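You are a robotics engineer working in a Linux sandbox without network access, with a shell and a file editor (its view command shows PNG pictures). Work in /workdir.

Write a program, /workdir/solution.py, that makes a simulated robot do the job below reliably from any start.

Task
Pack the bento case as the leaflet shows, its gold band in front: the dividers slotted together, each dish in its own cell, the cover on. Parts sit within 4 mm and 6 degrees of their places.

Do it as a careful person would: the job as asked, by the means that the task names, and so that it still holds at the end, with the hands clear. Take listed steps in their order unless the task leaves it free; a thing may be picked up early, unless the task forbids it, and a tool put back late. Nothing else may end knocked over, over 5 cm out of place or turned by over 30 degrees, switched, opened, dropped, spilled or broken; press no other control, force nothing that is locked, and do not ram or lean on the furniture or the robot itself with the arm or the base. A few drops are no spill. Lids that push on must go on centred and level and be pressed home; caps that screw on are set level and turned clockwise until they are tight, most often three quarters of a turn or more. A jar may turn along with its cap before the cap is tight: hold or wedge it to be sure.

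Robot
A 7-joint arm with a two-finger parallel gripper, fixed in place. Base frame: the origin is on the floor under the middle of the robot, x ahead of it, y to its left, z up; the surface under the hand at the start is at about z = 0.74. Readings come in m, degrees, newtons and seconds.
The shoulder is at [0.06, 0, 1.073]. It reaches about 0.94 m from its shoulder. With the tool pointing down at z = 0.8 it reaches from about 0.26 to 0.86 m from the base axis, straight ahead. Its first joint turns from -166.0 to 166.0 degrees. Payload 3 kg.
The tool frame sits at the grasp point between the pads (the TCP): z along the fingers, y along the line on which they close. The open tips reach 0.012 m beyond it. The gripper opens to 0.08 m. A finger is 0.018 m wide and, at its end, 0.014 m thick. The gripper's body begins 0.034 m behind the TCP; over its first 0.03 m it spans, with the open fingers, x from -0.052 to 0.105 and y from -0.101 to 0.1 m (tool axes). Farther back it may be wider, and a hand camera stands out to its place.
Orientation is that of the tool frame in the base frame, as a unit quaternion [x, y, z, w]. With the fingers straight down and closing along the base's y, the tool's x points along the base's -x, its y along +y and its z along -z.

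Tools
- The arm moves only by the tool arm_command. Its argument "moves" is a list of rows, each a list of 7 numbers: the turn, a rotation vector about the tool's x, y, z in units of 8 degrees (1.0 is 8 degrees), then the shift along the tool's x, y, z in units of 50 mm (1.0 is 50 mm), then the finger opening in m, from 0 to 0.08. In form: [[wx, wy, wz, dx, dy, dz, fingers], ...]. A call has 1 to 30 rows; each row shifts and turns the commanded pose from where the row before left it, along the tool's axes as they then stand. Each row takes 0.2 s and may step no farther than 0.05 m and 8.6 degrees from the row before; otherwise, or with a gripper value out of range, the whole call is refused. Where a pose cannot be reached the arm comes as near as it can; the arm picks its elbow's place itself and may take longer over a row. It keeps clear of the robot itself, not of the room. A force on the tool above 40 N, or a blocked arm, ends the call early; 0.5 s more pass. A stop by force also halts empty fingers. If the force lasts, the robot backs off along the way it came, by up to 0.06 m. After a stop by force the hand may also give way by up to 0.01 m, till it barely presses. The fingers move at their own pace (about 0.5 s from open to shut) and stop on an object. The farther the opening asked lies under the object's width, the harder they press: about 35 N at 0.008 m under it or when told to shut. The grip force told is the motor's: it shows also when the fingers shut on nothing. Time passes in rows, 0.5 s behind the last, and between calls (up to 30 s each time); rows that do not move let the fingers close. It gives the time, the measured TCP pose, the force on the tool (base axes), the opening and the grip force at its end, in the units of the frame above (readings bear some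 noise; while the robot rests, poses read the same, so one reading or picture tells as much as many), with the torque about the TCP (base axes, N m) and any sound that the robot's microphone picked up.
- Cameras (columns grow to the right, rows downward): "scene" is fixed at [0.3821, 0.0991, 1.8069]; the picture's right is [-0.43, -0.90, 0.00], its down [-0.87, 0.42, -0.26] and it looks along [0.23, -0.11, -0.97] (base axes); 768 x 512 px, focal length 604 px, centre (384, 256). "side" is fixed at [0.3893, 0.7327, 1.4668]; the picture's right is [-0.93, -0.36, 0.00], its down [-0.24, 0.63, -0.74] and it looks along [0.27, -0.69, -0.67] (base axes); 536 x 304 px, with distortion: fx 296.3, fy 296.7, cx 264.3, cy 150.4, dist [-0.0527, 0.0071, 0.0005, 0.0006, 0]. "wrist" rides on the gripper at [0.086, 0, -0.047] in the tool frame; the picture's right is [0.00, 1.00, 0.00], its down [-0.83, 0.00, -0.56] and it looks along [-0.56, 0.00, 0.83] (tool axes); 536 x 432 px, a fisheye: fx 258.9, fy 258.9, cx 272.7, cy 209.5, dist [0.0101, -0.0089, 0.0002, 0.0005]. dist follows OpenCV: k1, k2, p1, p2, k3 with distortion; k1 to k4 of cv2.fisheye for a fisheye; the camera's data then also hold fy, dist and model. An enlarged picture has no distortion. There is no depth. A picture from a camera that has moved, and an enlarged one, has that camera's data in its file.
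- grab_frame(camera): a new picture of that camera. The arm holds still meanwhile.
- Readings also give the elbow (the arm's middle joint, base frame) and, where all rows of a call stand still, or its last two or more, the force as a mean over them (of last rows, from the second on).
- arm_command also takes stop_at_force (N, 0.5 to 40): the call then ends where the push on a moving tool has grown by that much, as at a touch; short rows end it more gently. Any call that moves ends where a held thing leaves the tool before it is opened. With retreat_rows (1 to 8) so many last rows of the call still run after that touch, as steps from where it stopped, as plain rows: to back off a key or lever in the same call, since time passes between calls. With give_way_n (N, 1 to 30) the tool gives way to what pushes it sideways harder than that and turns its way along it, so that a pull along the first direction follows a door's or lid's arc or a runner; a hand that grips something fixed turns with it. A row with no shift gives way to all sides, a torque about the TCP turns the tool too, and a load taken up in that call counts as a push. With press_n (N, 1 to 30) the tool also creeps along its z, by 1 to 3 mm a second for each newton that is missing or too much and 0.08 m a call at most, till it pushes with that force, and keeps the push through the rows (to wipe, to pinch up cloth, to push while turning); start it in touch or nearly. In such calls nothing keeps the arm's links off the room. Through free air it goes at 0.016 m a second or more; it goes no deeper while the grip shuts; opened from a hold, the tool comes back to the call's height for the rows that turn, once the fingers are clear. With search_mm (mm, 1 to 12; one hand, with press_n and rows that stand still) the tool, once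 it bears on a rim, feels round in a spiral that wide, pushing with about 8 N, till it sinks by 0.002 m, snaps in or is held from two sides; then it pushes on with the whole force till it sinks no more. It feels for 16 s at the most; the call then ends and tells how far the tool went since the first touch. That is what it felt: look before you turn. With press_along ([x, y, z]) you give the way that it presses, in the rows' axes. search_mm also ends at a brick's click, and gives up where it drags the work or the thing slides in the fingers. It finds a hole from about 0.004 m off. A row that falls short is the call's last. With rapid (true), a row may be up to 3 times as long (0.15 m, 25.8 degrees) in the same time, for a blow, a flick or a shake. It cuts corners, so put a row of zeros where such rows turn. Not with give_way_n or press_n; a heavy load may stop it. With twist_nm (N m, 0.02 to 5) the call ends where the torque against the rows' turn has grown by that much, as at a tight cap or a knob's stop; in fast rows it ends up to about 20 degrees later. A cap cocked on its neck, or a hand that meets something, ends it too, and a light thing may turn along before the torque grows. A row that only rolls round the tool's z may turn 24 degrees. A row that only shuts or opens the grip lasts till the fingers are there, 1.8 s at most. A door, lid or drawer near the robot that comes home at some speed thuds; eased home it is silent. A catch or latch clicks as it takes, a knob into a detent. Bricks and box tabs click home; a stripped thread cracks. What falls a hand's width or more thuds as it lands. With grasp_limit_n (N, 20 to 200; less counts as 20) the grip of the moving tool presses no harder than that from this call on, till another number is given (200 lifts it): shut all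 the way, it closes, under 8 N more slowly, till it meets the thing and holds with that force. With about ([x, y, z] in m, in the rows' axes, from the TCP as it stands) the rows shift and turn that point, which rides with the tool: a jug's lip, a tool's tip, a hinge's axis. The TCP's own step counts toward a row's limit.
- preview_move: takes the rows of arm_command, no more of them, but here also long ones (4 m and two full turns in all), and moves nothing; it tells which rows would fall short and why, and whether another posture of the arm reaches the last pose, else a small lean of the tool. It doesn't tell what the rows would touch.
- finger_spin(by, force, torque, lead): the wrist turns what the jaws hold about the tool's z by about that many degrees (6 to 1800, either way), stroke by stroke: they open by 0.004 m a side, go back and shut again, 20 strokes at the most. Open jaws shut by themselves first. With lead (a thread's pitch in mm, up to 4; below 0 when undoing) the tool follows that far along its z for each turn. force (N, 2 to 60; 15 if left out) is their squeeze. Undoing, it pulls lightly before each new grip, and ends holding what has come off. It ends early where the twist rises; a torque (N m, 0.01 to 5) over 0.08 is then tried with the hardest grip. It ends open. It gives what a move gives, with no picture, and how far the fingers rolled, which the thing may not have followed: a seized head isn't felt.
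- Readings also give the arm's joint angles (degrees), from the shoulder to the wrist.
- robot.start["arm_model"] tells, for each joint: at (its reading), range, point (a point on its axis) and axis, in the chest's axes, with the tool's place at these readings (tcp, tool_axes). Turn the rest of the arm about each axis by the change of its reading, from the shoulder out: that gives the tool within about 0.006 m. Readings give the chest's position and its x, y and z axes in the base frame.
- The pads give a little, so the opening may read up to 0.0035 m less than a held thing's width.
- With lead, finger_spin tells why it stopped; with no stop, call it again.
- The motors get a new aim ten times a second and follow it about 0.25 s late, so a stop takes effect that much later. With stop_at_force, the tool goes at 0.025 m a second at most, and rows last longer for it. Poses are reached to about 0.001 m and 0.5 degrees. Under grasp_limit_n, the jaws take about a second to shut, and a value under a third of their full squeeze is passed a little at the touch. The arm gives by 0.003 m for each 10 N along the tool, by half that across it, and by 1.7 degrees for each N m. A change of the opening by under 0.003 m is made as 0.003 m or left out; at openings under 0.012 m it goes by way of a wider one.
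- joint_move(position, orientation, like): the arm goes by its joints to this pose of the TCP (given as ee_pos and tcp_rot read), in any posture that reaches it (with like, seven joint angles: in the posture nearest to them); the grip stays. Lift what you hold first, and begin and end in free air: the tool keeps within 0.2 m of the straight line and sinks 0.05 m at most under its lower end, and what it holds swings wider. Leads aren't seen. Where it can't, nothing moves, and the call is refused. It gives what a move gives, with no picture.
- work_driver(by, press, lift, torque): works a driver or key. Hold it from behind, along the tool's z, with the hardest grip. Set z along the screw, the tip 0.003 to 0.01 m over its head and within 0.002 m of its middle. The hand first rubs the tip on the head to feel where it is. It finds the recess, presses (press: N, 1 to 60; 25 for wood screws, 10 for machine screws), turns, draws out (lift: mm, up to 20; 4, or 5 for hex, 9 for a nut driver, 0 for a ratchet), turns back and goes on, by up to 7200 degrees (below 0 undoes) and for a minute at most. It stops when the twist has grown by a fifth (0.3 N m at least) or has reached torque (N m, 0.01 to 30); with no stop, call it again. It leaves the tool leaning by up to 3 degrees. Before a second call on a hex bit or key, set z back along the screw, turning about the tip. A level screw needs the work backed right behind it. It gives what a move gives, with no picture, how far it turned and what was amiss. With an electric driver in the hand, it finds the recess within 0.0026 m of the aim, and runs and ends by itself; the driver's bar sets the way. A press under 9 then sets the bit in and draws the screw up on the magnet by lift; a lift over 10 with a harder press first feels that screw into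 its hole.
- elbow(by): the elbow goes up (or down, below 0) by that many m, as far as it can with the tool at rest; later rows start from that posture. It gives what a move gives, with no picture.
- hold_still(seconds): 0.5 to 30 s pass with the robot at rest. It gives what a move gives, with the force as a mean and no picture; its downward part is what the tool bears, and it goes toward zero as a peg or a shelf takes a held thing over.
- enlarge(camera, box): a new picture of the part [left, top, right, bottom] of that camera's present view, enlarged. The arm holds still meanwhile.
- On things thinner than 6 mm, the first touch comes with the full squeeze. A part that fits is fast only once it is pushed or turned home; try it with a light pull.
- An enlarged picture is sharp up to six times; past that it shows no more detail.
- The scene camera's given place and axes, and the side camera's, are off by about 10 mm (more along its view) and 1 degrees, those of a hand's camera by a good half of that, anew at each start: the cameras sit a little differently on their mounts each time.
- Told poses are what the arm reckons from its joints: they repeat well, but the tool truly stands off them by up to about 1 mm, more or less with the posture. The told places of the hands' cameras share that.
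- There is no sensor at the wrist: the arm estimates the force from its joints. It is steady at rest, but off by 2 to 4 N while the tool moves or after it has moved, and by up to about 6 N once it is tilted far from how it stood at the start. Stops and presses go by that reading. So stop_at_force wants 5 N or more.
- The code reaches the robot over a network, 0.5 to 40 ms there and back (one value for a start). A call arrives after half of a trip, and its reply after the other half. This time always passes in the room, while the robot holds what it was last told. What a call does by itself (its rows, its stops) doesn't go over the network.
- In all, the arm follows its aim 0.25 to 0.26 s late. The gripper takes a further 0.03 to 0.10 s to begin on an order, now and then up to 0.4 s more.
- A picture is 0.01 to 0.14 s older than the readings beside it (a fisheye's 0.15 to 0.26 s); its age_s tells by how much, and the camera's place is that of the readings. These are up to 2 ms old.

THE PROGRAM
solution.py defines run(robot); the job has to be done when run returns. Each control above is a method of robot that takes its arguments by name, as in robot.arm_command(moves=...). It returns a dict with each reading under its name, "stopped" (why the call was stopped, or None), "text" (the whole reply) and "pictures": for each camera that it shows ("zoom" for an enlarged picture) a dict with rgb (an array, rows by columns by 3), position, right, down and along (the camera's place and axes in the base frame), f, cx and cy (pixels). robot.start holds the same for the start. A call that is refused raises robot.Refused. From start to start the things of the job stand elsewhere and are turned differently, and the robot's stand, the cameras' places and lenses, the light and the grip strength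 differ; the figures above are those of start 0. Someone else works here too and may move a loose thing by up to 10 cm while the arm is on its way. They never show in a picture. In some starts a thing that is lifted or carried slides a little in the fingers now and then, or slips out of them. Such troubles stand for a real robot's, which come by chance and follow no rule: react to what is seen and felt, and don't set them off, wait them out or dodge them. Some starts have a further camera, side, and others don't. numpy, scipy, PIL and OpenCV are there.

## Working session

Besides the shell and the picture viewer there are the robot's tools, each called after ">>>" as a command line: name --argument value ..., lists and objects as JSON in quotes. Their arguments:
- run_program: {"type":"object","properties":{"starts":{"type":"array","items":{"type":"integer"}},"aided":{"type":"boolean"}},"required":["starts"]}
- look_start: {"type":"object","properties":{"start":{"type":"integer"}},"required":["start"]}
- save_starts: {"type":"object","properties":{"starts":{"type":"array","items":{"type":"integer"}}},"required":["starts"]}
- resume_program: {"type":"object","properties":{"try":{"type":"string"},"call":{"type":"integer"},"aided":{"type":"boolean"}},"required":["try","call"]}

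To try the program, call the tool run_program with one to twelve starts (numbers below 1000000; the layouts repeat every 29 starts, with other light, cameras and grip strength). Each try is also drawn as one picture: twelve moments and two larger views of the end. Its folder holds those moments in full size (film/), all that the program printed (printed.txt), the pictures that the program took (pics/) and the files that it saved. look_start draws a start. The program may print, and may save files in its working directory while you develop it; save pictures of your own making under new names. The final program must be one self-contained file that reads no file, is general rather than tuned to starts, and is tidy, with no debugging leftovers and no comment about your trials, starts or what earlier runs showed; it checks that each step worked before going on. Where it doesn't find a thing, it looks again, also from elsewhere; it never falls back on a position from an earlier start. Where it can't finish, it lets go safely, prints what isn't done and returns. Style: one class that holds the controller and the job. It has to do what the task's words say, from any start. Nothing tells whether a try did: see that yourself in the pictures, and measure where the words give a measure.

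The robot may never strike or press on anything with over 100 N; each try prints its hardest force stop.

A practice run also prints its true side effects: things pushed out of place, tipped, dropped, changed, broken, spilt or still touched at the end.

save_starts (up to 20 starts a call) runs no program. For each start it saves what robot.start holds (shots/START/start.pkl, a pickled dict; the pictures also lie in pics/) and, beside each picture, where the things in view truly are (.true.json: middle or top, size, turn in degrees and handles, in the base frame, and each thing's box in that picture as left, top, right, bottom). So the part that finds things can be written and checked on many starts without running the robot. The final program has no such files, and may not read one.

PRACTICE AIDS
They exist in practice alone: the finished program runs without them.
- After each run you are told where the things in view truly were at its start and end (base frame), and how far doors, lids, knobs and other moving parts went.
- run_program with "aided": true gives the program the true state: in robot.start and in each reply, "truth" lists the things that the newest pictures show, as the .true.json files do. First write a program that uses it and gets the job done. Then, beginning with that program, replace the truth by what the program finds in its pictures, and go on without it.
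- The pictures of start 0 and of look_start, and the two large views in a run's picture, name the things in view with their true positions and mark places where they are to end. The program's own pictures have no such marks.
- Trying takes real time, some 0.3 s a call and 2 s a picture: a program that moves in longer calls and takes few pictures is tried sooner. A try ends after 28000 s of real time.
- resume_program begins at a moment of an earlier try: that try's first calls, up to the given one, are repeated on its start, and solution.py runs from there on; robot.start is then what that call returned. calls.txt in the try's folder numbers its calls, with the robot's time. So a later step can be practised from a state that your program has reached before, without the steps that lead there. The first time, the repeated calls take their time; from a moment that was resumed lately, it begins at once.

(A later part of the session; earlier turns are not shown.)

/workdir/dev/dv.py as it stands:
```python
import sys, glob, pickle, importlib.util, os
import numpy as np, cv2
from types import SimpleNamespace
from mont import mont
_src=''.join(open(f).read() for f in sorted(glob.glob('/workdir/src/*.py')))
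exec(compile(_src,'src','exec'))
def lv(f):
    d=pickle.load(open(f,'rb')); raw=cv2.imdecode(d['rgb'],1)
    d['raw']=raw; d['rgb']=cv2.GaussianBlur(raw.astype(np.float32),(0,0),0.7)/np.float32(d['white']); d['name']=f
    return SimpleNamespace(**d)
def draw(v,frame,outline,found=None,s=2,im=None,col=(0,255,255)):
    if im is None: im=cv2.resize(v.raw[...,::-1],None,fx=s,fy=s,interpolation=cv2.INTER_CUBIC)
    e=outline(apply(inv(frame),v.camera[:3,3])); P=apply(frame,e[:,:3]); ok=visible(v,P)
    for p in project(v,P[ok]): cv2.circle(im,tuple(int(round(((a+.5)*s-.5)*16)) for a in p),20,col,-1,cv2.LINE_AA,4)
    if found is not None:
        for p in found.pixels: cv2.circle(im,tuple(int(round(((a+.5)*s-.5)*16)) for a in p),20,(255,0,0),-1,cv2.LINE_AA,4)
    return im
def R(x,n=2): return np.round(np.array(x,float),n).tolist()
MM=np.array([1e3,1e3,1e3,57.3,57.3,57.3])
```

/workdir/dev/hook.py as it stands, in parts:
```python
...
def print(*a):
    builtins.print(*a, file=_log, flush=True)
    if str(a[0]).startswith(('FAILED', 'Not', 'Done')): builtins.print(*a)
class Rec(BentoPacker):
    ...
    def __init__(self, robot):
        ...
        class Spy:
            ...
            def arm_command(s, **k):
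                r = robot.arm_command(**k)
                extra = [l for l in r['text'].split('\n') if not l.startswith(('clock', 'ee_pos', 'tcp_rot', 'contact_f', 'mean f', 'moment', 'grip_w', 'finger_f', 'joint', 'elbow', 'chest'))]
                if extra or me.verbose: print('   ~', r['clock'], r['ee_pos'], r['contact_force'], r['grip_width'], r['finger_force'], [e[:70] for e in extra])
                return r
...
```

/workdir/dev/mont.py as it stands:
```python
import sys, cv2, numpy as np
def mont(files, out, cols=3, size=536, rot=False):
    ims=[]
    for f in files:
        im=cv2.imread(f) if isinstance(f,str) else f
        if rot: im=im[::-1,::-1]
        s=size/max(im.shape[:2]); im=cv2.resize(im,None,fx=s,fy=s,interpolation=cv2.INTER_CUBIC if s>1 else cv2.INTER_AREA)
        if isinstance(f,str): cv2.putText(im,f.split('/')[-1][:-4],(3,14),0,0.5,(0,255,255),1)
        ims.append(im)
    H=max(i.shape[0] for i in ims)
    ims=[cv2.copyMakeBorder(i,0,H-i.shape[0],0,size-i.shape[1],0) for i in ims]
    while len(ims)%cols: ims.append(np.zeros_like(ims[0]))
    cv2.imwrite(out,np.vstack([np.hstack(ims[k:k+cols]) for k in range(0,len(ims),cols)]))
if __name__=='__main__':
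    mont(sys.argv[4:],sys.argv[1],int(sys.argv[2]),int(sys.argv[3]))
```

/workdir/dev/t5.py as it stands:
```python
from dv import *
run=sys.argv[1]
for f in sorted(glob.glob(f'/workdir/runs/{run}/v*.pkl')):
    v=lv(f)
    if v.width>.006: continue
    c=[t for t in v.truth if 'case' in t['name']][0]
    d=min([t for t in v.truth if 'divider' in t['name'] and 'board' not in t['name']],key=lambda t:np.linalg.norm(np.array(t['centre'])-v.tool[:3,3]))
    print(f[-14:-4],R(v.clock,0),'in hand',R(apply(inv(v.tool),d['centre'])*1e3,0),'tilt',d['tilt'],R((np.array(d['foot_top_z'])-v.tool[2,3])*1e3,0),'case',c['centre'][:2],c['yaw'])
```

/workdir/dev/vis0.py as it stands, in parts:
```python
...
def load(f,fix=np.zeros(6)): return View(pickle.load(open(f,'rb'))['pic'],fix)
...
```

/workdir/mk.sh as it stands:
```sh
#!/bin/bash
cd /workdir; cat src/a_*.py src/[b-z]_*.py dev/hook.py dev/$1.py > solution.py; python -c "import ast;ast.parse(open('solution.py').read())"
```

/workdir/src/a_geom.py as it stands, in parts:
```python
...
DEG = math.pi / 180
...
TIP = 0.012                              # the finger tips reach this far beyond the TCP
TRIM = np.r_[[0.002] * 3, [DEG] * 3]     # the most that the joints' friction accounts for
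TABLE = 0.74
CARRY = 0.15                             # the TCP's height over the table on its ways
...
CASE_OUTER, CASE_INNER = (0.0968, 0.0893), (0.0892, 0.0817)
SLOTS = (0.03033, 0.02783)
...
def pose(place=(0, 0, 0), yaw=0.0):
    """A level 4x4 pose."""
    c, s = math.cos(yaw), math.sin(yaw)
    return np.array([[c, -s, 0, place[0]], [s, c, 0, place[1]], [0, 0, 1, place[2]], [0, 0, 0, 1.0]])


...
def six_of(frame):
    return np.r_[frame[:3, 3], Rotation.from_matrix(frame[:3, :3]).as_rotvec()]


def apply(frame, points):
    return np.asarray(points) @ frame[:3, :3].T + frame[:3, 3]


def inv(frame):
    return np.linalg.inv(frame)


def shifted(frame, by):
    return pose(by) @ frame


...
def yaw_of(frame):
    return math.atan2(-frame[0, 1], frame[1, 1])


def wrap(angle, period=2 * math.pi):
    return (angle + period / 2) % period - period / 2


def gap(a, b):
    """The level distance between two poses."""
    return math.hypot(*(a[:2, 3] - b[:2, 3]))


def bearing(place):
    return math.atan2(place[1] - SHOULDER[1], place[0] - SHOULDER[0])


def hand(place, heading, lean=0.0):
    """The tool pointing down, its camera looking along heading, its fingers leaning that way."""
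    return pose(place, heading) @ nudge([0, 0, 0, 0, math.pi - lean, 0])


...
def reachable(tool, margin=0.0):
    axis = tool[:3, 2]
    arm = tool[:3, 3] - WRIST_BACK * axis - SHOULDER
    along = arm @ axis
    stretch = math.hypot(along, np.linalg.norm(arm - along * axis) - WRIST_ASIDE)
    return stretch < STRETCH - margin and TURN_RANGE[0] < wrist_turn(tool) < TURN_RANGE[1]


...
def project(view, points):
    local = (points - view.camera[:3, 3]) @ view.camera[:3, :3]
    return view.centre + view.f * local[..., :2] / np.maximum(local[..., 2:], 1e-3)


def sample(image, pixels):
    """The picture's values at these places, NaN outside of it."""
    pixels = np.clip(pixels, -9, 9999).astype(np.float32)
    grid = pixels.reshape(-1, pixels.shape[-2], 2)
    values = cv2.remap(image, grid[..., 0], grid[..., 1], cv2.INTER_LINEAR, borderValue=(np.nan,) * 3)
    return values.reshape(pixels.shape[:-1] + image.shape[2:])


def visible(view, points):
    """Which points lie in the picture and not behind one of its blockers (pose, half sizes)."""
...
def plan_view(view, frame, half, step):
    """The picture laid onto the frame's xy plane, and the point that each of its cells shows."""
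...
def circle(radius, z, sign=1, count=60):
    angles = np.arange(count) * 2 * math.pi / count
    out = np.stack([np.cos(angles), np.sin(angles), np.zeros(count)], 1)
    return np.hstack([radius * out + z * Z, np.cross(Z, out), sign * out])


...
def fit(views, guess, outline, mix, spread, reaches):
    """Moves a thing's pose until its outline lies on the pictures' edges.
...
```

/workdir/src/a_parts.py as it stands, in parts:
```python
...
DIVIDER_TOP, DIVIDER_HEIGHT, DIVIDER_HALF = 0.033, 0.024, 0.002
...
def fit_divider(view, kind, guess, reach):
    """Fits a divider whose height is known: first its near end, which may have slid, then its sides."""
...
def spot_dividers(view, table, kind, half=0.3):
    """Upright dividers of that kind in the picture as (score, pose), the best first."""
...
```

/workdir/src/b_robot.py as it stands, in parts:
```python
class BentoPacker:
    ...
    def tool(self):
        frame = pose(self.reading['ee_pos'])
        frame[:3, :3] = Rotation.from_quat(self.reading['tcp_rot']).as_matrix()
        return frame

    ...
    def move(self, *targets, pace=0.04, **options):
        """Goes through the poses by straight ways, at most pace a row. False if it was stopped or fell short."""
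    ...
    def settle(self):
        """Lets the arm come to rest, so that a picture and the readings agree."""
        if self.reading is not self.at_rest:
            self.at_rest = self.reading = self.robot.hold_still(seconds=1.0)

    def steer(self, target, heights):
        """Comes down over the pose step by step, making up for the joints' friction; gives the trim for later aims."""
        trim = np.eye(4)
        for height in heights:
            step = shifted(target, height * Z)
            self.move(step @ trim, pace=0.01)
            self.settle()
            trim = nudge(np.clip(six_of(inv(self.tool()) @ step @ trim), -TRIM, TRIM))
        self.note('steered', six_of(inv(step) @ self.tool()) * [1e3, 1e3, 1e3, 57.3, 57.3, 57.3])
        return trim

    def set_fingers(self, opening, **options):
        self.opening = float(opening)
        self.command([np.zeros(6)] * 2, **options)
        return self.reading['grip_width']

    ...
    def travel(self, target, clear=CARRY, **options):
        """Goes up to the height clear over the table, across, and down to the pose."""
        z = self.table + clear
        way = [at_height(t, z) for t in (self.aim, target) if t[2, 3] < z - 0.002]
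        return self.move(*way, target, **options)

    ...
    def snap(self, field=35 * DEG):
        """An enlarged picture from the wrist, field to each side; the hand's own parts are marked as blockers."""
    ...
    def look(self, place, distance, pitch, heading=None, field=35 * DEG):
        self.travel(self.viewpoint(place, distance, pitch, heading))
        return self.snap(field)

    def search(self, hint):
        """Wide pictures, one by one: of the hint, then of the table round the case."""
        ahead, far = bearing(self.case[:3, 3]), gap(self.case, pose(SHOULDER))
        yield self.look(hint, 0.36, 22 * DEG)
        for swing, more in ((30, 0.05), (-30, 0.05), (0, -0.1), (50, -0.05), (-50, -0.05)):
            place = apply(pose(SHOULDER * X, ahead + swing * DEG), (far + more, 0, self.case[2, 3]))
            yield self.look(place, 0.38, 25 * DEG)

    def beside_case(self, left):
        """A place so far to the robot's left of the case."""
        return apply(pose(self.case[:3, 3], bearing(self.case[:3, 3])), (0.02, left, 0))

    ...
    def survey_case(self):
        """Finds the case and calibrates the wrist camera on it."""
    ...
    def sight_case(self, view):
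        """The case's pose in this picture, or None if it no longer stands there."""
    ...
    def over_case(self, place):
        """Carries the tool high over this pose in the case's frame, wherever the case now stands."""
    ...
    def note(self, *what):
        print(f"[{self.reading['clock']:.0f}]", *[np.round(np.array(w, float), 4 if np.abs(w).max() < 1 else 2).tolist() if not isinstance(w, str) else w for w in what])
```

View /workdir/tmp/a.png

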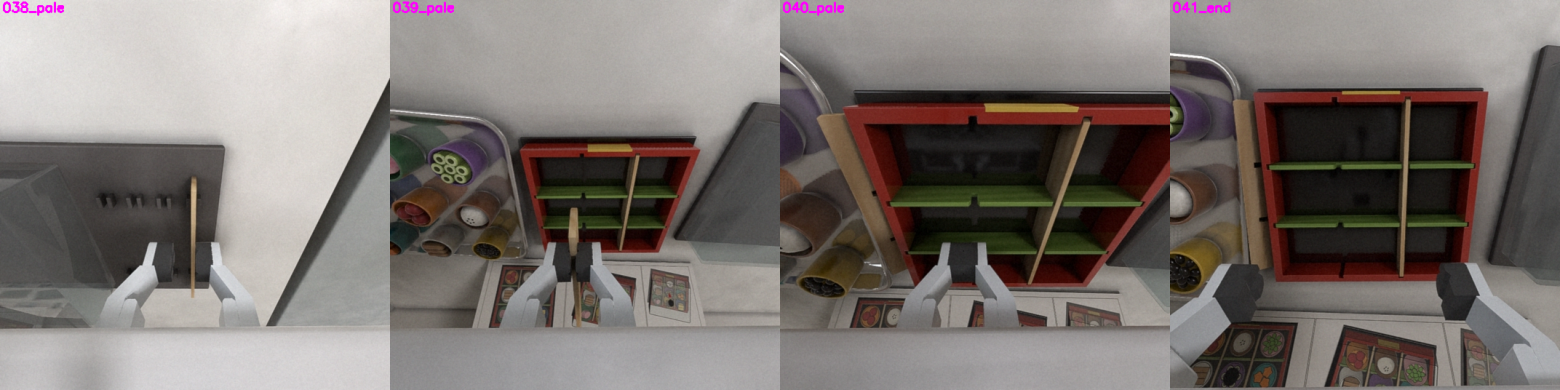

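```bash
cd /workdir && grep -n -m2 -B6 -A2 "stops so far" runs/017_start11/log.txt | cut -c1-200; echo; grep -E "^\[6[345][0-9]\]|~ 6[345][0-9]" runs/017_start11/log.txt | cut -c1-130;  grep -E "^\[[0-9]*\] divider" runs/017_start11/log.txt
```

```text
36-[200] entered [-0.2075, 0.056, 0.3258, 0.0622, -0.1497, -0.201]
37-[208] PROUD [0.0, 2.0, 0.0] 0.4943
38-[213] held [-0.005, 0.0504, 0.9997]
39-[213] sight case 0.8457 [-0.19, -0.48, -1.0, 1.46]
40-[224] steered [0.1049, 0.3044, 0.2258, 0.2303, -0.3428, -0.3243]
41-[225] entered [-0.03, -0.4, -2.57, -0.26, -0.02, 0.19]
42:   ~ 233.0 [0.5459, 0.5154, 0.7961] [-0.1, -2.5, 6.6] 0.0032 29.0 ['stops so far: 1, the hardest at 40 N', 'stopped in row 4: the force on the tool passed its limit at 40 N (the ']
43-[233] PROUD [0.0, -2.0, 0.0] 20.86
44:   ~ 235.2 [0.546, 0.515, 0.825] [0.3, 0.6, 1.1] 0.0032 29.0 ['stops so far: 1, the hardest at 40 N']
45-   ~ 237.3 [0.4616, 0.4315, 0.8163] [-0.7, 0.5, 1.1] 0.0032 28.7 ['stops so far: 1, the hardest at 40 N']
46-   ~ 239.4 [0.462, 0.4311, 0.796] [-1.4, -2.6, 9.7] 0.0032 29.2 ['stops so far: 1, the hardest at 40 N']

   ~ 631.7 [0.1437, 0.7782, 0.8194] [0.0, 1.7, 2.8] 0.0143 0.1 ['stops so far: 1, the hardest at 40 N']
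[633] divider [0.1864, 0.8224, 0.7732] -60.0 -1.0
   ~ 634.1 [0.1422, 0.7803, 0.7946] [-0.1, 0.1, 2.6] 0.0143 0.1 ['stops so far: 1, the hardest at 40 N']
   ~ 635.5 [0.1425, 0.7806, 0.775] [0.0, 0.5, 3.0] 0.0143 0.1 ['stops so far: 1, the hardest at 40 N']
   ~ 638.1 [0.1423, 0.7804, 0.7747] [-0.1, 0.8, 3.0] 0.0032 29.0 ['stops so far: 1, the hardest at 40 N']
   ~ 639.2 [0.1422, 0.7801, 0.7949] [-0.8, -1.6, 1.7] 0.0032 29.2 ['stops so far: 1, the hardest at 40 N']
   ~ 643.4 [0.5072, 0.4267, 0.8892] [1.9, -0.6, 3.1] 0.0032 28.1 ['stops so far: 1, the hardest at 40 N']
[645] sight case 0.9945 [2.61, -0.16, -0.28, 1.28]
   ~ 646.9 [0.5548, 0.382, 0.8148] [-1.9, 1.1, 3.0] 0.0032 28.8 ['stops so far: 1, the hardest at 40 N']
   ~ 649.0 [0.5549, 0.3818, 0.7973] [-2.0, -0.7, 14.3] 0.0032 28.6 ['stops so far: 1, the hardest at 40 N']
[649] regrip -0.3632
   ~ 651.1 [0.5548, 0.3818, 0.7975] [0.1, 1.7, 1.4] 0.0102 0.2 ['stops so far: 1, the hardest at 40 N']
   ~ 653.0 [0.5888, 0.419, 0.7977] [-0.1, -0.8, 3.2] 0.0102 0.0 ['stops so far: 1, the hardest at 40 N']
   ~ 653.9 [0.5888, 0.419, 0.7977] [-0.3, -1.0, 3.2] 0.0 21.6 ['stops so far: 1, the hardest at 40 N']
   ~ 655.0 [0.589, 0.419, 0.8102] [0.1, 0.5, 0.6] 0.0 21.6 ['stops so far: 1, the hardest at 40 N']
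   ~ 656.3 [0.5433, 0.4617, 0.81] [-0.4, -1.4, 1.5] 0.0 21.5 ['stops so far: 1, the hardest at 40 N']
[658] sight case 0.9387 [-0.0984, 0.6116, -0.9693, -0.6948]
   ~ 658.6 [0.5438, 0.4621, 0.8073] [-1.4, -1.5, 2.4] 0.0 21.5 ['stops so far: 1, the hardest at 40 N']
[38] divider [0.2407, 0.762, 0.7732] -10.0 -0.0
[306] divider [0.2226, 0.7825, 0.7732] -15.0 -1.0
[355] divider [0.2044, 0.8026, 0.7732] -40.0 -0.0
[633] divider [0.1864, 0.8224, 0.7732] -60.0 -1.0
```

```bash
cd /workdir/dev && cat > t6.py <<'E'
from dv import *
last={}
for f in sorted(glob.glob(f'/workdir/runs/{sys.argv[1]}/v*.pkl')):
    v=lv(f)
    for t in v.truth or []:
        if not any(k in t['name'] for k in sys.argv[2:]): continue
        k=(t['centre'],t['yaw'],t['tilt'])
        if last.get(t['name'])!=k: print(f.split('/')[-1],R(v.clock,0),t['name'],k)
        last[t['name']]=k
E
python t6.py 017_start11 cover board; python t6.py 015_start11 cover board; head -5 ../runs/017_start11/log.txt | cut -c1-200; grep -E "^ *[0-9]+" ../runs/017_start11/calls.txt | sed -n 20,34p | cut -c1-150
```

```text
v001_cal.pkl 0.0 clear cover ([0.328, 0.661, 0.79], -49.0, 0)
v009_green.pkl 32.0 divider board ([0.285, 0.71, 0.749], -49.0, 0)
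v011_green.pkl 49.0 clear cover ([0.329, 0.661, 0.79], -49.0, 0)
v039_pale.pkl 645.0 clear cover ([0.33, 0.659, 0.79], -48.0, 0)
v001_cal.pkl 0.0 clear cover ([0.328, 0.661, 0.79], -49.0, 0)
v009_green.pkl 31.0 divider board ([0.285, 0.71, 0.749], -49.0, 0)
v013_green.pkl 61.0 clear cover ([0.329, 0.661, 0.79], -49.0, 0)
[0] rough case 0.976 [0.506, 0.5067, 0.772]
[6] case 0.8108 [1.02, 1.0, 0.98]
[28] calibrated 0.8711 [6.22, 2.92, -7.27, -0.11, 0.5, 0.18] [0.5079, 0.4934, 0.7722] -45.71
[38] divider [0.2407, 0.762, 0.7732] -10.0 -0.0
[49] sight case 0.7477 [-0.14, 0.62, -0.02, 1.43]
20 27.5 s hold_still
21 27.5 s enlarge
22 30.9 s arm_command
23 32.4 s hold_still
24 32.4 s enlarge
25 36.0 s arm_command
26 37.5 s hold_still
27 37.5 s enlarge
28 38.3 s arm_command
29 39.6 s arm_command
30 41.1 s hold_still
31 42.2 s arm_command
32 43.3 s arm_command
33 47.2 s arm_command
34 48.8 s hold_still
```

```bash
cd /workdir && python - <<'E'
s=open('src/b_robot.py').read()
a=s.index("    def steer("); b=s.index("    def set_fingers(")
open('src/b_robot.py','w').write(s[:a]+s[b:])
s=open('src/a_geom.py').read()
s=s.replace("TRIM = np.r_[[0.002] * 3, [DEG] * 3]     # the most that the joints' friction accounts for\n","")
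open('src/a_geom.py','w').write(s)
E
cat > src/c_dividers.py <<'E'
    # ------------------------------------------------------------ the dividers

    def divider_grip(self, divider):
        """The most central, upright grip on the divider's top that the arm reaches."""
        grips = [(shift / 0.01 + lean / 2.5, divider @ hand((-shift, 0, 0.003 + lean * 1e-4), 0, lean * DEG))
                 for shift in np.arange(0.01, 0.071, 0.002) for lean in range(6)]
        return min(((cost + 99 * (not reachable(grip, 0.003)), grip) for cost, grip in grips), key=lambda g: g[0])[1]

    def grip_divider(self, kind, divider):
        """Takes a divider by its middle, first drawing it nearer along its rack if need be; gives its pose in the hand."""
        for _ in range(3):
            self.opening = 0.013
            self.travel(shifted(self.divider_grip(divider), 0.045 * Z), clear=CARRY if gap(self.aim, divider) > 0.08 else 0.08)
            divider = fit_divider(self.snap(42 * DEG), kind, divider, 1.0)
            if divider is None:
                return None
            self.rack = divider[:3, 3]
            grip = self.divider_grip(divider)
            self.note('divider', divider[:3, 3], (six_of(inv(divider) @ grip) * 1e3)[0], math.asin(grip[2, 0]) / DEG)
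            self.move(shifted(grip, 0.02 * Z))
            if not self.move(grip, pace=0.01, stop_at_force=12):
                return None
            self.settle()
            held = inv(self.tool()) @ divider
            if not 0.0015 < self.set_fingers(0) < 0.006:
                self.set_fingers(0.013)
                return None
            too_far = -inv(held)[0, 3] - 0.01
            if too_far < 0.005:
                self.move(shifted(grip, 0.02 * Z), pace=0.01)
                return held
            drawn = divider @ pose(-(too_far + 0.004) * X)
            self.move(*[shifted(d @ inv(divider) @ grip, up * Z) for d, up in ((divider, 0.002), (drawn, 0.002), (drawn, 0))], pace=0.008)
            self.set_fingers(0.013)
            divider = drawn
        return None

    def take_divider(self, kind):
        """Looks for a divider of that kind and takes it; gives its pose in the hand."""
        for view in self.search(self.rack):
            found = [divider for _, divider in spot_dividers(view, self.table, kind) if gap(divider, self.case) > 0.12]
            if found:
                away = bearing(found[0][:3, 3])
                held = self.grip_divider(kind, pose(found[0][:3, 3], away + wrap(yaw_of(found[0]) - away, math.pi)))
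                if held is not None:
                    return held
        raise RuntimeError(f'no {kind} divider could be taken')

    def level_divider(self, held, slot):
        """Presses the held divider onto the wall that runs along it, which levels it; gives its new pose in the hand."""
        wall = (np.array(CASE_OUTER) + CASE_INNER) / 2
        place = (math.copysign(wall[0], slot[0, 3]), 0, 0) if slot[0, 3] else (0, -wall[1], 0)
        rest = self.case @ pose(place, yaw_of(slot)) @ pose(DIVIDER_HEIGHT * Z)
        self.move(shifted(self.aim, 0.015 * Z), pace=0.005)
        self.travel(shifted(rest, 0.02 * Z) @ inv(held), clear=0.085, pace=0.02)
        self.move(shifted(rest, -0.014 * Z) @ inv(held), pace=0.003, stop_at_force=14)
        sunk = rest[2, 3] - (self.tool() @ held)[2, 3]
        self.note('level', sunk * 1e3)
        held = inv(self.tool()) @ shifted(self.tool() @ held, sunk * Z)
        self.move(shifted(self.aim, 0.01 * Z), pace=0.005)
        return held

    def push_divider(self, held, seat):
        """Lowers the divider, swaying it until both ends have entered, and pushes it home. False if it stays up."""
        hold = pose(DIVIDER_HEIGHT * Z) @ inv(held)
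        self.move(seat @ pose(-0.002 * Z) @ hold, pace=0.003, stop_at_force=15)
        sway = np.interp(np.arange(1, 31), (0, 3, 10, 18, 26, 30), (0, 0.0025, -0.003, 0.0035, -0.0035, 0))
        if self.move(*[seat @ pose((0, y, -0.002 - 0.00025 * k)) @ hold for k, y in enumerate(sway)], stop_at_force=15):
            self.move(seat @ pose(-0.004 * Z) @ inv(held), pace=0.004, stop_at_force=12)
        proud = (self.tool() @ held)[2, 3] - seat[2, 3]
        self.note('PROUD', proud * 1e3)
        return proud < 0.005

    def slot_divider(self, kind, held, slot):
        """Brings the held divider into its slots, measuring it against the case just above them."""
        self.over_case(slot @ inv(held))
        for aside in self.errors:
            self.travel(self.case @ slot @ pose((DIVIDER_HEIGHT + 0.012) * Z) @ inv(held), clear=0.07, pace=0.025)
            view = self.snap(42 * DEG)
            divider = fit_divider(view, kind, view.tool @ held, inv(held)[0, 3] - 0.012)
            if divider is not None:
                view.blockers.append((divider @ pose(-0.012 * Z), (0.096, 0.004, 0.014)))
                self.note('held', (six_of(inv(view.tool @ held) @ divider) * 1e3)[[0, 1, 5]])
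                held = inv(view.tool) @ divider
            if self.sight_case(view) is None:
                self.over_case(slot @ inv(held))
            elif self.push_divider(held, self.case @ slot @ pose(aside * Y)):
                self.set_fingers(0.014)
                self.move(shifted(self.aim, 0.03 * Z), pace=0.015)
                return
            else:
                held = self.level_divider(held, slot)
        raise RuntimeError(f'a {kind} divider does not go into its slots')

    errors = (0, 0, 0.0008, -0.0008, 0, 0.0015, -0.0015)

    def fit_dividers(self):
        self.rack = self.beside_case(0.38)
        for kind, offset in (('green', SLOTS[1]), ('green', -SLOTS[1]), ('pale', -SLOTS[0]), ('pale', SLOTS[0])):
            self.tag = kind
            slot = pose((0, offset, 0)) if kind == 'green' else pose((offset, 0, 0), math.pi / 2)
            wanted = bearing(self.case[:3, 3]) + 45 * DEG
            if math.cos(yaw_of(self.case @ slot) - wanted) < 0:
                slot = slot @ pose(yaw=math.pi)
            self.slot_divider(kind, self.take_divider(kind), slot)

E
python - <<'E'
s=open('/workdir/dev/hook.py').read()
s=s.replace("'joint', 'elbow', 'chest'))","'joint', 'elbow', 'chest', 'stops so far'))")
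open('/workdir/dev/hook.py','w').write(s)
E
cat > dev/e8.py <<'E'
def run(robot):
    b = Rec(robot)
    b.errors=(0.005,0.0026,-0.0026,0,0,0.0008,-0.0008)
    b.tag = 'cal'; b.survey_case()
    try: b.fit_dividers()
    except RuntimeError as e: print('FAILED', e)
    b.opening = .08
    b.tag = 'end'; b.look(b.case[:3, 3], .22, 15 * DEG)
E
./mk.sh e8
```

```text
(no output)
```

>>> run_program --starts '[11]' --aided true

```text
start 11: the program ran to its end; ended at 333 s after 194 calls; force stops 0; side effects: none; picture: runs/018_start11/film.png
truly, at the start (base frame, m): bento case middle [0.507, 0.493, 0.756], turned -46.0 degrees; long green divider middle [0.222, 0.782, 0.761], turned 41.0 degrees; short pale divider middle [0.186, 0.823, 0.761], turned 41.0 degrees; long green divider middle [0.24, 0.762, 0.761], turned 41.0 degrees; short pale divider middle [0.204, 0.802, 0.761], turned 41.0 degrees; clear cover middle [0.328, 0.661, 0.79], turned -49.0 degrees; blue omelette dish middle [0.76, 0.255, 0.764], turned -48.0 degrees; yellow black bean dish middle [0.711, 0.421, 0.764], turned -48.0 degrees; green radish dish middle [0.653, 0.264, 0.764], turned -48.0 degrees; teal carrot dish middle [0.815, 0.305, 0.764], turned -48.0 degrees; purple knotweed dish middle [0.601, 0.322, 0.764], turned -48.0 degrees; white pork dish middle [0.763, 0.363, 0.764], turned -48.0 degrees; pink soy bean dish middle [0.705, 0.206, 0.764], turned -48.0 degrees; brown rice dish middle [0.656, 0.372, 0.764], turned -48.0 degrees; orange plum dish middle [0.708, 0.314, 0.764], turned -48.0 degrees; square steel tray middle [0.708, 0.314, 0.75], turned -48.0 degrees
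truly, at the end (base frame, m): bento case middle [0.505, 0.483, 0.756], turned -46.0 degrees; long green divider middle [0.485, 0.464, 0.76], turned 134.0 degrees; short pale divider middle [0.527, 0.461, 0.76], turned 44.0 degrees; long green divider middle [0.526, 0.503, 0.76], turned 134.0 degrees; short pale divider middle [0.484, 0.505, 0.76], turned 43.0 degrees; clear cover middle [0.328, 0.662, 0.79], turned -49.0 degrees; blue omelette dish middle [0.76, 0.255, 0.764], turned -48.0 degrees; yellow black bean dish middle [0.711, 0.421, 0.764], turned -48.0 degrees; green radish dish middle [0.653, 0.264, 0.764], turned -48.0 degrees; teal carrot dish middle [0.815, 0.305, 0.764], turned -48.0 degrees; purple knotweed dish middle [0.601, 0.322, 0.764], turned -48.0 degrees; white pork dish middle [0.763, 0.363, 0.764], turned -48.0 degrees; pink soy bean dish middle [0.705, 0.206, 0.764], turned -48.0 degrees; brown rice dish middle [0.656, 0.372, 0.764], turned -48.0 degrees; orange plum dish middle [0.708, 0.314, 0.764], turned -48.0 degrees; bento leaflet middle [0.709, 0.664, 0.873], turned -46.0 degrees
```

```bash
cd /workdir && grep -E "PROUD|level|held|divider" runs/018_start11/log.txt | cut -c1-60 | paste - - -; cd dev; python t5.py 018_start11 | cut -c1-70
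```

```text
[35] divider [0.2407, 0.7625, 0.7731] -10.0 0.0	[49] held [-0.51, 1.06, -11.7]	[60] PROUD -0.2629
[72] divider [0.2227, 0.7828, 0.7731] -12.0 -2.0	[87] held [-0.45, 0.64, -9.78]	[94] PROUD 23.75
[100] level 0.2802	[104] held [-0.0271, -0.008, 0.6017]	[114] PROUD 0.0867
[128] divider [0.2044, 0.8023, 0.7731] -40.0 0.0	[139] divider [0.1787, 0.7808, 0.7731] -10.0 -0.0	[153] held [-0.45, 1.71, -10.8]
[162] PROUD 22.6	[168] level 0.1994	[172] held [0.0407, -0.0935, -0.6618]
[180] PROUD 23.75	[186] level 0.1464	[191] held [-0.04, 0.03, 1.6]
[199] PROUD 23.46	[205] level 0.6361	[209] held [-0.09, -0.04, -1.92]
[219] PROUD -0.017	[233] divider [0.1864, 0.8232, 0.7731] -58.0 -2.0	[244] divider [0.148, 0.7901, 0.7731] -14.0 0.0
[259] held [-0.69, 0.34, -17.2]	[267] PROUD 23.71	[273] level 0.289
[277] held [0.08, 0.08, 1.18]	[285] PROUD 23.49	[292] level 0.3016
[296] held [0.009, -0.0322, -0.7817]	[305] PROUD 10.94	[312] level 0.6678
[316] held [-0.04, 0.38, 4.15]	[327] PROUD 0.1003	
v011_green 46.0 in hand [-8.0, 1.0, 14.0] tilt 0 [-26.0, -2.0] case [0
v012_green 49.0 in hand [-9.0, 1.0, 14.0] tilt 0 [-26.0, -2.0] case [0
v015_green 84.0 in hand [-9.0, 1.0, 15.0] tilt 0 [-28.0, -3.0] case [0
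v016_green 87.0 in hand [-10.0, 1.0, 16.0] tilt 0 [-28.0, -3.0] case [
v017_green 104.0 in hand [-10.0, 1.0, 15.0] tilt 1 [-27.0, -3.0] case 
/v021_pale 150.0 in hand [-9.0, 1.0, 15.0] tilt 1 [-27.0, -3.0] case [
/v022_pale 153.0 in hand [-9.0, 1.0, 15.0] tilt 1 [-27.0, -3.0] case [
/v023_pale 172.0 in hand [-9.0, 1.0, 14.0] tilt 0 [-26.0, -2.0] case [
/v024_pale 191.0 in hand [-9.0, 1.0, 14.0] tilt 1 [-27.0, -1.0] case [
/v025_pale 209.0 in hand [-9.0, 1.0, 14.0] tilt 0 [-26.0, -2.0] case [
/v029_pale 256.0 in hand [-12.0, 1.0, 13.0] tilt 1 [-25.0, -1.0] case 
/v030_pale 259.0 in hand [-13.0, 0.0, 13.0] tilt 1 [-26.0, -1.0] case 
/v031_pale 277.0 in hand [-11.0, 1.0, 13.0] tilt 0 [-25.0, -1.0] case 
/v032_pale 296.0 in hand [-12.0, 0.0, 13.0] tilt 0 [-25.0, -1.0] case 
/v033_pale 316.0 in hand [-12.0, 1.0, 13.0] tilt 0 [-25.0, 0.0] case [
```

```bash
cd /workdir/dev && ls ../runs/010_start0/*.pkl | xargs -n1 basename | tr '\n' ' '; cat > t7.py <<'E'
from dv import *
ims=[]
for s in (0,2,15,20):
    fs=sorted(glob.glob(f'/workdir/runs/010_start{s}/v*_tray.pkl'))
    v=lv(fs[0])
    for t in sorted([t for t in v.truth if 'dish' in t['name']],key=lambda t:t['name']):
        F=pose((t['centre'][0],t['centre'][1],.783),t['yaw']*DEG)
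        rgb,_=plan_view(v,F,.03,.00035)
        im=np.nan_to_num(rgb)[::-1,:,::-1].clip(0,255).astype(np.uint8).copy(); cv2.putText(im,t['name'][:6]+str(t['yaw']),(2,12),0,.4,(255,0,255),1); ims.append(im)
mont(ims,'/workdir/tmp/a.png',9,172)
E
python t7.py; cat e4.py | head -40
```

```text
truth.pkl v001_cal.pkl v002_cal.pkl v003_cal.pkl v004_cal.pkl v005_cal.pkl v006_cal.pkl v007_cal.pkl v008_cal.pkl v009_sweep0.pkl v010_tray.pkl v011_dish_brown.pkl v012_dish_yellow.pkl v013_dish_purple.pkl v014_sweep1.pkl v015_rack.pkl v016_cover0.pkl v017_cover1.pkl v018_cover2.pkl def run(robot):
    b = Rec(robot); b.verbose = False
    T = robot.start['truth']
    print([ (t['centre'], t['yaw']) for t in T if t['name'] == 'bento case'])
    b.tag = 'cal'; b.survey_case()
    c = b.case[:3, 3]; az = bearing(c)
    for k, sw in enumerate((-28, 28)):
        b.tag = f'sweep{k}'
        p = apply(pose(SHOULDER * X, az + sw * DEG), (math.hypot(c[0] - .06, c[1]) + .05, 0, c[2]))
        b.look(p, 0.38, 25 * DEG)
        if k == 0:
            D = [t for t in T if 'dish' in t['name']]
            m = np.mean([t['centre'] for t in D], 0); m[2] = .781
            b.tag = 'tray'; b.look(m, 0.27, 15 * DEG, box=(133, 70, 413, 350))
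            for t in [D[i] for i in np.random.permutation(len(D))[:3]]:
                p = np.array(t['centre']); p[2] = .781
                b.tag = 'dish_' + t['name'].split()[0]
                b.look(p, 0.17, 20 * DEG, box=(213, 150, 333, 270))
    D = [t for t in T if 'divider' in t['name'] and 'board' not in t['name']]
    m = np.mean([t['centre'] for t in D], 0); m[2] = .773
    h = az + wrap(D[0]['yaw'] * DEG - az, math.pi)
    b.tag = 'rack'; b.look(m, 0.22, 15 * DEG, h)
    t = [t for t in T if 'cover' in t['name']][0]
    p = np.array(t['centre']); p[2] = .805
    b.tag = 'cover0'; b.look(p, 0.25, 8 * DEG, h)
    b.tag = 'cover1'; b.look(p, 0.25, 15 * DEG, h + 90 * DEG)
    b.tag = 'cover2'; b.look(p, 0.25, 35 * DEG, h + 40 * DEG)
    pickle.dump(T, open('truth.pkl', 'wb'))
```

View /workdir/tmp/a.png

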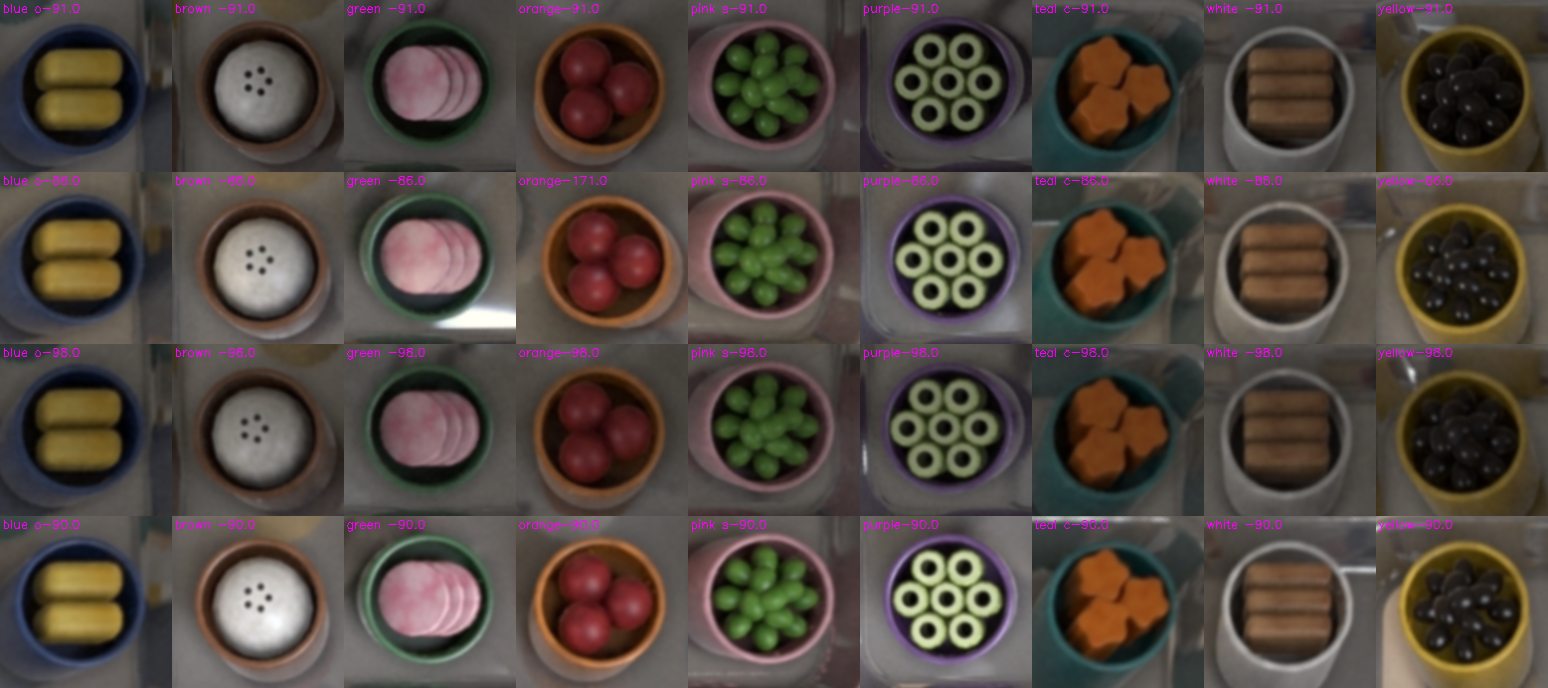

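```bash
cd /workdir && cat > src/a_parts2.py <<'E'


# ---------------------------------------------------------------- the dishes

# A dish's frame lies in the middle of its rim.
DISH_RADIUS, DISH_BORE, DISH_HEIGHT = 0.0232, 0.0206, 0.040
TRAY_FLOOR, CASE_FLOOR = 0.001, 0.008
CELL = (0.06067, 0.05583)


def dish_outline(eye):
    """The rim's inner edge."""
    return circle(DISH_BORE, 0, -1)


def rings(view, dish, radii, count=72):
    """The picture's colours on circles about the dish's middle, as radii by angles by colours."""
    points = np.array([circle(radius, 0, count=count)[:, :3] for radius in radii])
    return sample(view.rgb, project(view, apply(dish, points)))
E
cd dev; cat > t8.py <<'E'
from dv import *
from collections import defaultdict
F=defaultdict(list); H=defaultdict(list); E=[]
for f in sorted(glob.glob('/workdir/runs/010_start*/v*_tray.pkl')+glob.glob('/workdir/runs/010_start*/v*_dish_*.pkl')+glob.glob('/workdir/runs/010_start*/v*_sweep0.pkl')):
    v=lv(f); kind=f.split('_')[-1][:4] if 'dish' not in f else 'dish'
    for t in [t for t in v.truth if 'dish' in t['name']]:
        T=pose((t['centre'][0],t['centre'][1],.781),t['yaw']*DEG)
        if not visible(v,apply(T,circle(.025,0)[:,:3])).all(): continue
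        px=v.f/np.linalg.norm(T[:3,3]-v.camera[:3,3])
        G,s=fit([v],T,dish_outline,(1,1,1),[.003,.003,1e-5,1e-5,1e-5,1e-5],(px*.003,px*.0015+1))
        E.append((kind,t['name'].split()[0],*((G[:2,3]-T[:2,3])*1e3),s,f))
        rim=np.median(rings(v,G,[.0219]).reshape(-1,3),0); food=rings(v,G,np.arange(.004,.0151,.001)).reshape(-1,3).mean(0)
        F[t['name']].append(np.r_[rim,food])
        if kind!='swee':
            g=rings(v,shifted(G,.002*Z),np.arange(.003,.0191,.001)).sum(-1)
            H[t['name']].append(np.fft.fft(g/g.mean(),axis=1)[:,:12]/72)
for k in ('swee','tray','dish'):
    e=np.array([x[2:5] for x in E if x[0]==k]); print(k,len(e),R(e.mean(0)),R(e.std(0)),R(np.abs(e).max(0)),R(e[:,2].min()))
for n in sorted(F):
    a=np.array(F[n]); l=np.log(a+4); l-=l.mean(1,keepdims=True); m=np.median(l,0)
    print(n,len(a),R(np.exp(m)*np.median(np.exp(np.log(a+4).mean(1)))-4,0),'dist',R(np.percentile(np.linalg.norm(l-m,axis=1),[50,90,100])), 'supp',R(np.percentile([x[4] for x in E if x[1]==n.split()[0]],[0,10,50])))
    h=np.array(H[n]); out=[]
    for lo,hi in ((0,8),(7,16),(10,17),(0,16)):
        c=h[:,lo:hi].mean(1)
        for k in range(1,12):
            mean=c[:,k].mean(); err=np.angle(c[:,k]/mean)/k/DEG
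            out.append((np.sqrt((err**2).mean())+ (99 if np.abs(err*k).max()>70 else 0),np.abs(err).max(),k,lo+3,hi+2,abs(mean),np.angle(mean)/DEG))
    print('    ',[R(o,2) for o in sorted(out)[:3]])
P={n:np.median((lambda l:l-l.mean(1,keepdims=True))(np.log(np.array(F[n])+4)),0) for n in sorted(F)}
print(np.round([[np.linalg.norm(a-b) for a in P.values()] for b in P.values()],1))
E
python t8.py
```

```text
swee 72 [-0.49, 0.3, 0.95] [1.28, 0.99, 0.08] [4.1, 3.11, 1.0] 0.75
tray 72 [-0.15, 0.17, 0.97] [1.09, 0.91, 0.04] [3.25, 2.01, 1.0] 0.85
dish 24 [-0.01, -0.04, 0.64] [0.98, 0.45, 0.19] [2.38, 0.94, 0.97] 0.2
blue omelette dish 18 [49.0, 55.0, 75.0, 124.0, 103.0, 46.0] dist [0.1, 0.15, 0.17] supp [0.2, 0.77, 0.98]
     [[0.33, 0.59, 4.0, 3.0, 18.0, 0.12, 178.69], [0.37, 0.7, 4.0, 10.0, 18.0, 0.16, 177.74], [0.48, 0.79, 4.0, 3.0, 10.0, 0.08, -178.79]]
brown rice dish 20 [86.0, 64.0, 52.0, 142.0, 139.0, 135.0] dist [0.06, 0.17, 0.19] supp [0.3, 0.7, 0.93]
     [[3.5, 6.1, 5.0, 3.0, 10.0, 0.02, -159.65], [3.7, 7.44, 5.0, 3.0, 18.0, 0.01, -159.29], [3.89, 6.63, 9.0, 10.0, 18.0, 0.0, 73.92]]
green radish dish 18 [60.0, 77.0, 61.0, 147.0, 112.0, 119.0] dist [0.1, 0.21, 0.38] supp [0.63, 0.82, 0.99]
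     [[1.87, 3.6, 9.0, 3.0, 18.0, 0.0, -103.59], [2.06, 4.56, 8.0, 3.0, 10.0, 0.01, -34.79], [2.24, 4.48, 9.0, 10.0, 18.0, 0.0, -106.17]]
orange plum dish 18 [113.0, 74.0, 47.0, 75.0, 28.0, 27.0] dist [0.1, 0.21, 0.23] supp [0.82, 0.96, 1.0]
     [[0.44, 0.83, 3.0, 10.0, 18.0, 0.2, -0.82], [0.79, 1.56, 3.0, 3.0, 18.0, 0.18, 2.04], [1.07, 2.09, 3.0, 13.0, 19.0, 0.16, 3.92]]
pink soy bean dish 18 [123.0, 93.0, 97.0, 51.0, 72.0, 31.0] dist [0.13, 0.17, 0.22] supp [0.72, 0.93, 1.0]
     [[0.28, 0.44, 8.0, 13.0, 19.0, 0.15, -6.07], [0.34, 0.62, 8.0, 3.0, 18.0, 0.09, -5.51], [0.36, 0.61, 8.0, 10.0, 18.0, 0.14, -5.49]]
purple knotweed dish 20 [78.0, 62.0, 91.0, 96.0, 103.0, 73.0] dist [0.09, 0.16, 0.2] supp [0.55, 0.66, 0.86]
     [[0.35, 0.59, 6.0, 13.0, 19.0, 0.11, -2.06], [0.45, 0.87, 6.0, 3.0, 10.0, 0.08, -0.16], [0.51, 0.99, 6.0, 3.0, 18.0, 0.04, -0.98]]
teal carrot dish 19 [48.0, 70.0, 67.0, 115.0, 60.0, 23.0] dist [0.14, 0.19, 0.23] supp [0.38, 0.73, 0.83]
     [[0.42, 0.8, 3.0, 10.0, 18.0, 0.2, 1.33], [0.46, 0.9, 3.0, 3.0, 18.0, 0.14, 1.84], [0.5, 0.87, 10.0, 3.0, 10.0, 0.02, -36.72]]
white pork dish 18 [114.0, 112.0, 109.0, 85.0, 62.0, 43.0] dist [0.12, 0.18, 0.2] supp [0.75, 0.92, 1.0]
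     [[0.58, 1.18, 11.0, 3.0, 10.0, 0.01, 90.25], [0.69, 1.24, 4.0, 10.0, 18.0, 0.07, 177.68], [0.7, 1.24, 4.0, 13.0, 19.0, 0.1, 177.76]]
yellow black bean dish 19 [126.0, 105.0, 54.0, 28.0, 25.0, 21.0] dist [0.14, 0.25, 0.36] supp [0.23, 0.89, 1.0]
     [[0.99, 1.95, 8.0, 10.0, 18.0, 0.06, -10.83], [1.2, 3.14, 8.0, 3.0, 18.0, 0.06, -20.51], [1.4, 3.04, 8.0, 3.0, 10.0, 0.05, -29.86]]
[[0.  1.  0.8 1.6 1.4 0.6 0.7 1.2 2.1]
 [1.  0.  0.5 1.8 1.8 0.9 1.5 1.7 2.4]
 [0.8 0.5 0.  1.7 1.8 0.8 1.3 1.5 2.3]
 [1.6 1.8 1.7 0.  1.  1.4 1.2 0.7 1. ]
 [1.4 1.8 1.8 1.  0.  1.2 1.2 0.5 0.9]
 [0.6 0.9 0.8 1.4 1.2 0.  1.  1.  1.8]
 [0.7 1.5 1.3 1.2 1.2 1.  0.  0.9 1.8]
 [1.2 1.7 1.5 0.7 0.5 1.  0.9 0.  1. ]
 [2.1 2.4 2.3 1.  0.9 1.8 1.8 1.  0. ]]
```

```bash
cd /workdir/dev && cat > t9.py <<'E'
from dv import *
import json
for s in range(29):
    T={}
    for f in glob.glob(f'/workdir/shots/{s}/**/*.true.json',recursive=True):
        d=json.load(open(f)); d=d if isinstance(d,list) else d.get('things',d)
        for t in d: T[t['name']]=t
    if s==0: print(list(T), T.get('bento leaflet'))
    c=T['bento case']; az=bearing(c['centre']); yaw=az-np.pi/2+wrap(c['yaw']*DEG-(az-np.pi/2),np.pi)
    C=pose(c['centre'],yaw); L=T.get('bento leaflet')
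    P=lambda n:R(apply(inv(C),T[n]['centre'])[:2]*1e3,0)
    print(s,'az',R((yaw+np.pi/2-az)/DEG,0),'leaf',L and (P('bento leaflet'),R(wrap(L['yaw']*DEG-yaw,np.pi)/DEG,0)),'yel',P('yellow black bean dish'),R(wrap(T['yellow black bean dish']['yaw']*DEG-yaw)/DEG,0),'purple',P('purple knotweed dish'),'cover',P('clear cover'),'far',R(max(np.hypot(t['centre'][0]-.06,t['centre'][1]) for n,t in T.items() if 'dish' in n),3))
E
python t9.py
```

```text
['bento case', 'long green divider', 'short pale divider', 'clear cover', 'blue omelette dish', 'yellow black bean dish', 'green radish dish', 'teal carrot dish', 'purple knotweed dish', 'white pork dish', 'pink soy bean dish', 'brown rice dish', 'orange plum dish', 'divider board'] None
0 az -3.0 leaf None yel [180.0, 118.0] 4.0 purple [190.0, -30.0] cover [-248.0, 25.0] far 0.765
1 az 1.0 leaf None yel [216.0, 98.0] -9.0 purple [191.0, -48.0] cover [-243.0, 17.0] far 0.829
2 az 10.0 leaf None yel [194.0, 66.0] 1.0 purple [195.0, -82.0] cover [-250.0, 71.0] far 0.791
3 az -0.0 leaf None yel [187.0, 67.0] 9.0 purple [210.0, -78.0] cover [-243.0, 1.0] far 0.721
4 az 0.0 leaf None yel [212.0, 110.0] -7.0 purple [195.0, -37.0] cover [-236.0, -6.0] far 0.83
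5 az 14.0 leaf None yel [206.0, 70.0] -7.0 purple [187.0, -78.0] cover [-254.0, -10.0] far 0.777
6 az 19.0 leaf None yel [203.0, 72.0] -2.0 purple [196.0, -75.0] cover [-244.0, 43.0] far 0.821
7 az 14.0 leaf None yel [217.0, 87.0] -3.0 purple [210.0, -61.0] cover [-247.0, 33.0] far 0.793
8 az -4.0 leaf None yel [196.0, 82.0] 20.0 purple [248.0, -57.0] cover [-242.0, -8.0] far 0.779
9 az 15.0 leaf None yel [189.0, 78.0] -3.0 purple [182.0, -70.0] cover [-250.0, 7.0] far 0.786
10 az -1.0 leaf None yel [230.0, 77.0] -4.0 purple [220.0, -71.0] cover [-237.0, -27.0] far 0.732
11 az -4.0 leaf None yel [194.0, 97.0] -2.0 purple [188.0, -51.0] cover [-245.0, -12.0] far 0.814
12 az 2.0 leaf None yel [188.0, 84.0] 17.0 purple [231.0, -57.0] cover [-246.0, 34.0] far 0.8
13 az 2.0 leaf None yel [180.0, 122.0] 7.0 purple [197.0, -25.0] cover [-249.0, 1.0] far 0.856
14 az 10.0 leaf None yel [191.0, 83.0] 7.0 purple [208.0, -63.0] cover [-247.0, 9.0] far 0.771
15 az 0.0 leaf None yel [207.0, 98.0] -8.0 purple [187.0, -49.0] cover [-243.0, -9.0] far 0.765
16 az -2.0 leaf None yel [182.0, 75.0] 5.0 purple [196.0, -73.0] cover [-254.0, -6.0] far 0.724
17 az 1.0 leaf None yel [206.0, 93.0] -6.0 purple [190.0, -53.0] cover [-259.0, -6.0] far 0.821
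18 az -1.0 leaf None yel [206.0, 125.0] -3.0 purple [199.0, -22.0] cover [-257.0, 34.0] far 0.775
19 az 5.0 leaf None yel [212.0, 108.0] -9.0 purple [189.0, -38.0] cover [-249.0, 20.0] far 0.799
20 az 6.0 leaf None yel [182.0, 112.0] 5.0 purple [195.0, -35.0] cover [-272.0, 2.0] far 0.82
21 az 7.0 leaf None yel [182.0, 108.0] 7.0 purple [200.0, -39.0] cover [-254.0, 18.0] far 0.781
22 az 8.0 leaf None yel [209.0, 46.0] -8.0 purple [188.0, -101.0] cover [-249.0, 43.0] far 0.738
23 az -0.0 leaf None yel [200.0, 80.0] 0.0 purple [201.0, -67.0] cover [-257.0, 5.0] far 0.805
24 az 7.0 leaf None yel [184.0, 80.0] -1.0 purple [182.0, -68.0] cover [-258.0, 29.0] far 0.801
25 az 12.0 leaf None yel [201.0, 88.0] -6.0 purple [184.0, -59.0] cover [-240.0, 66.0] far 0.854
26 az 4.0 leaf None yel [207.0, 97.0] 0.0 purple [207.0, -51.0] cover [-236.0, 28.0] far 0.801
27 az 1.0 leaf None yel [195.0, 83.0] 1.0 purple [198.0, -65.0] cover [-250.0, -2.0] far 0.832
28 az 2.0 leaf None yel [207.0, 85.0] -7.0 purple [188.0, -62.0] cover [-249.0, -17.0] far 0.724
```

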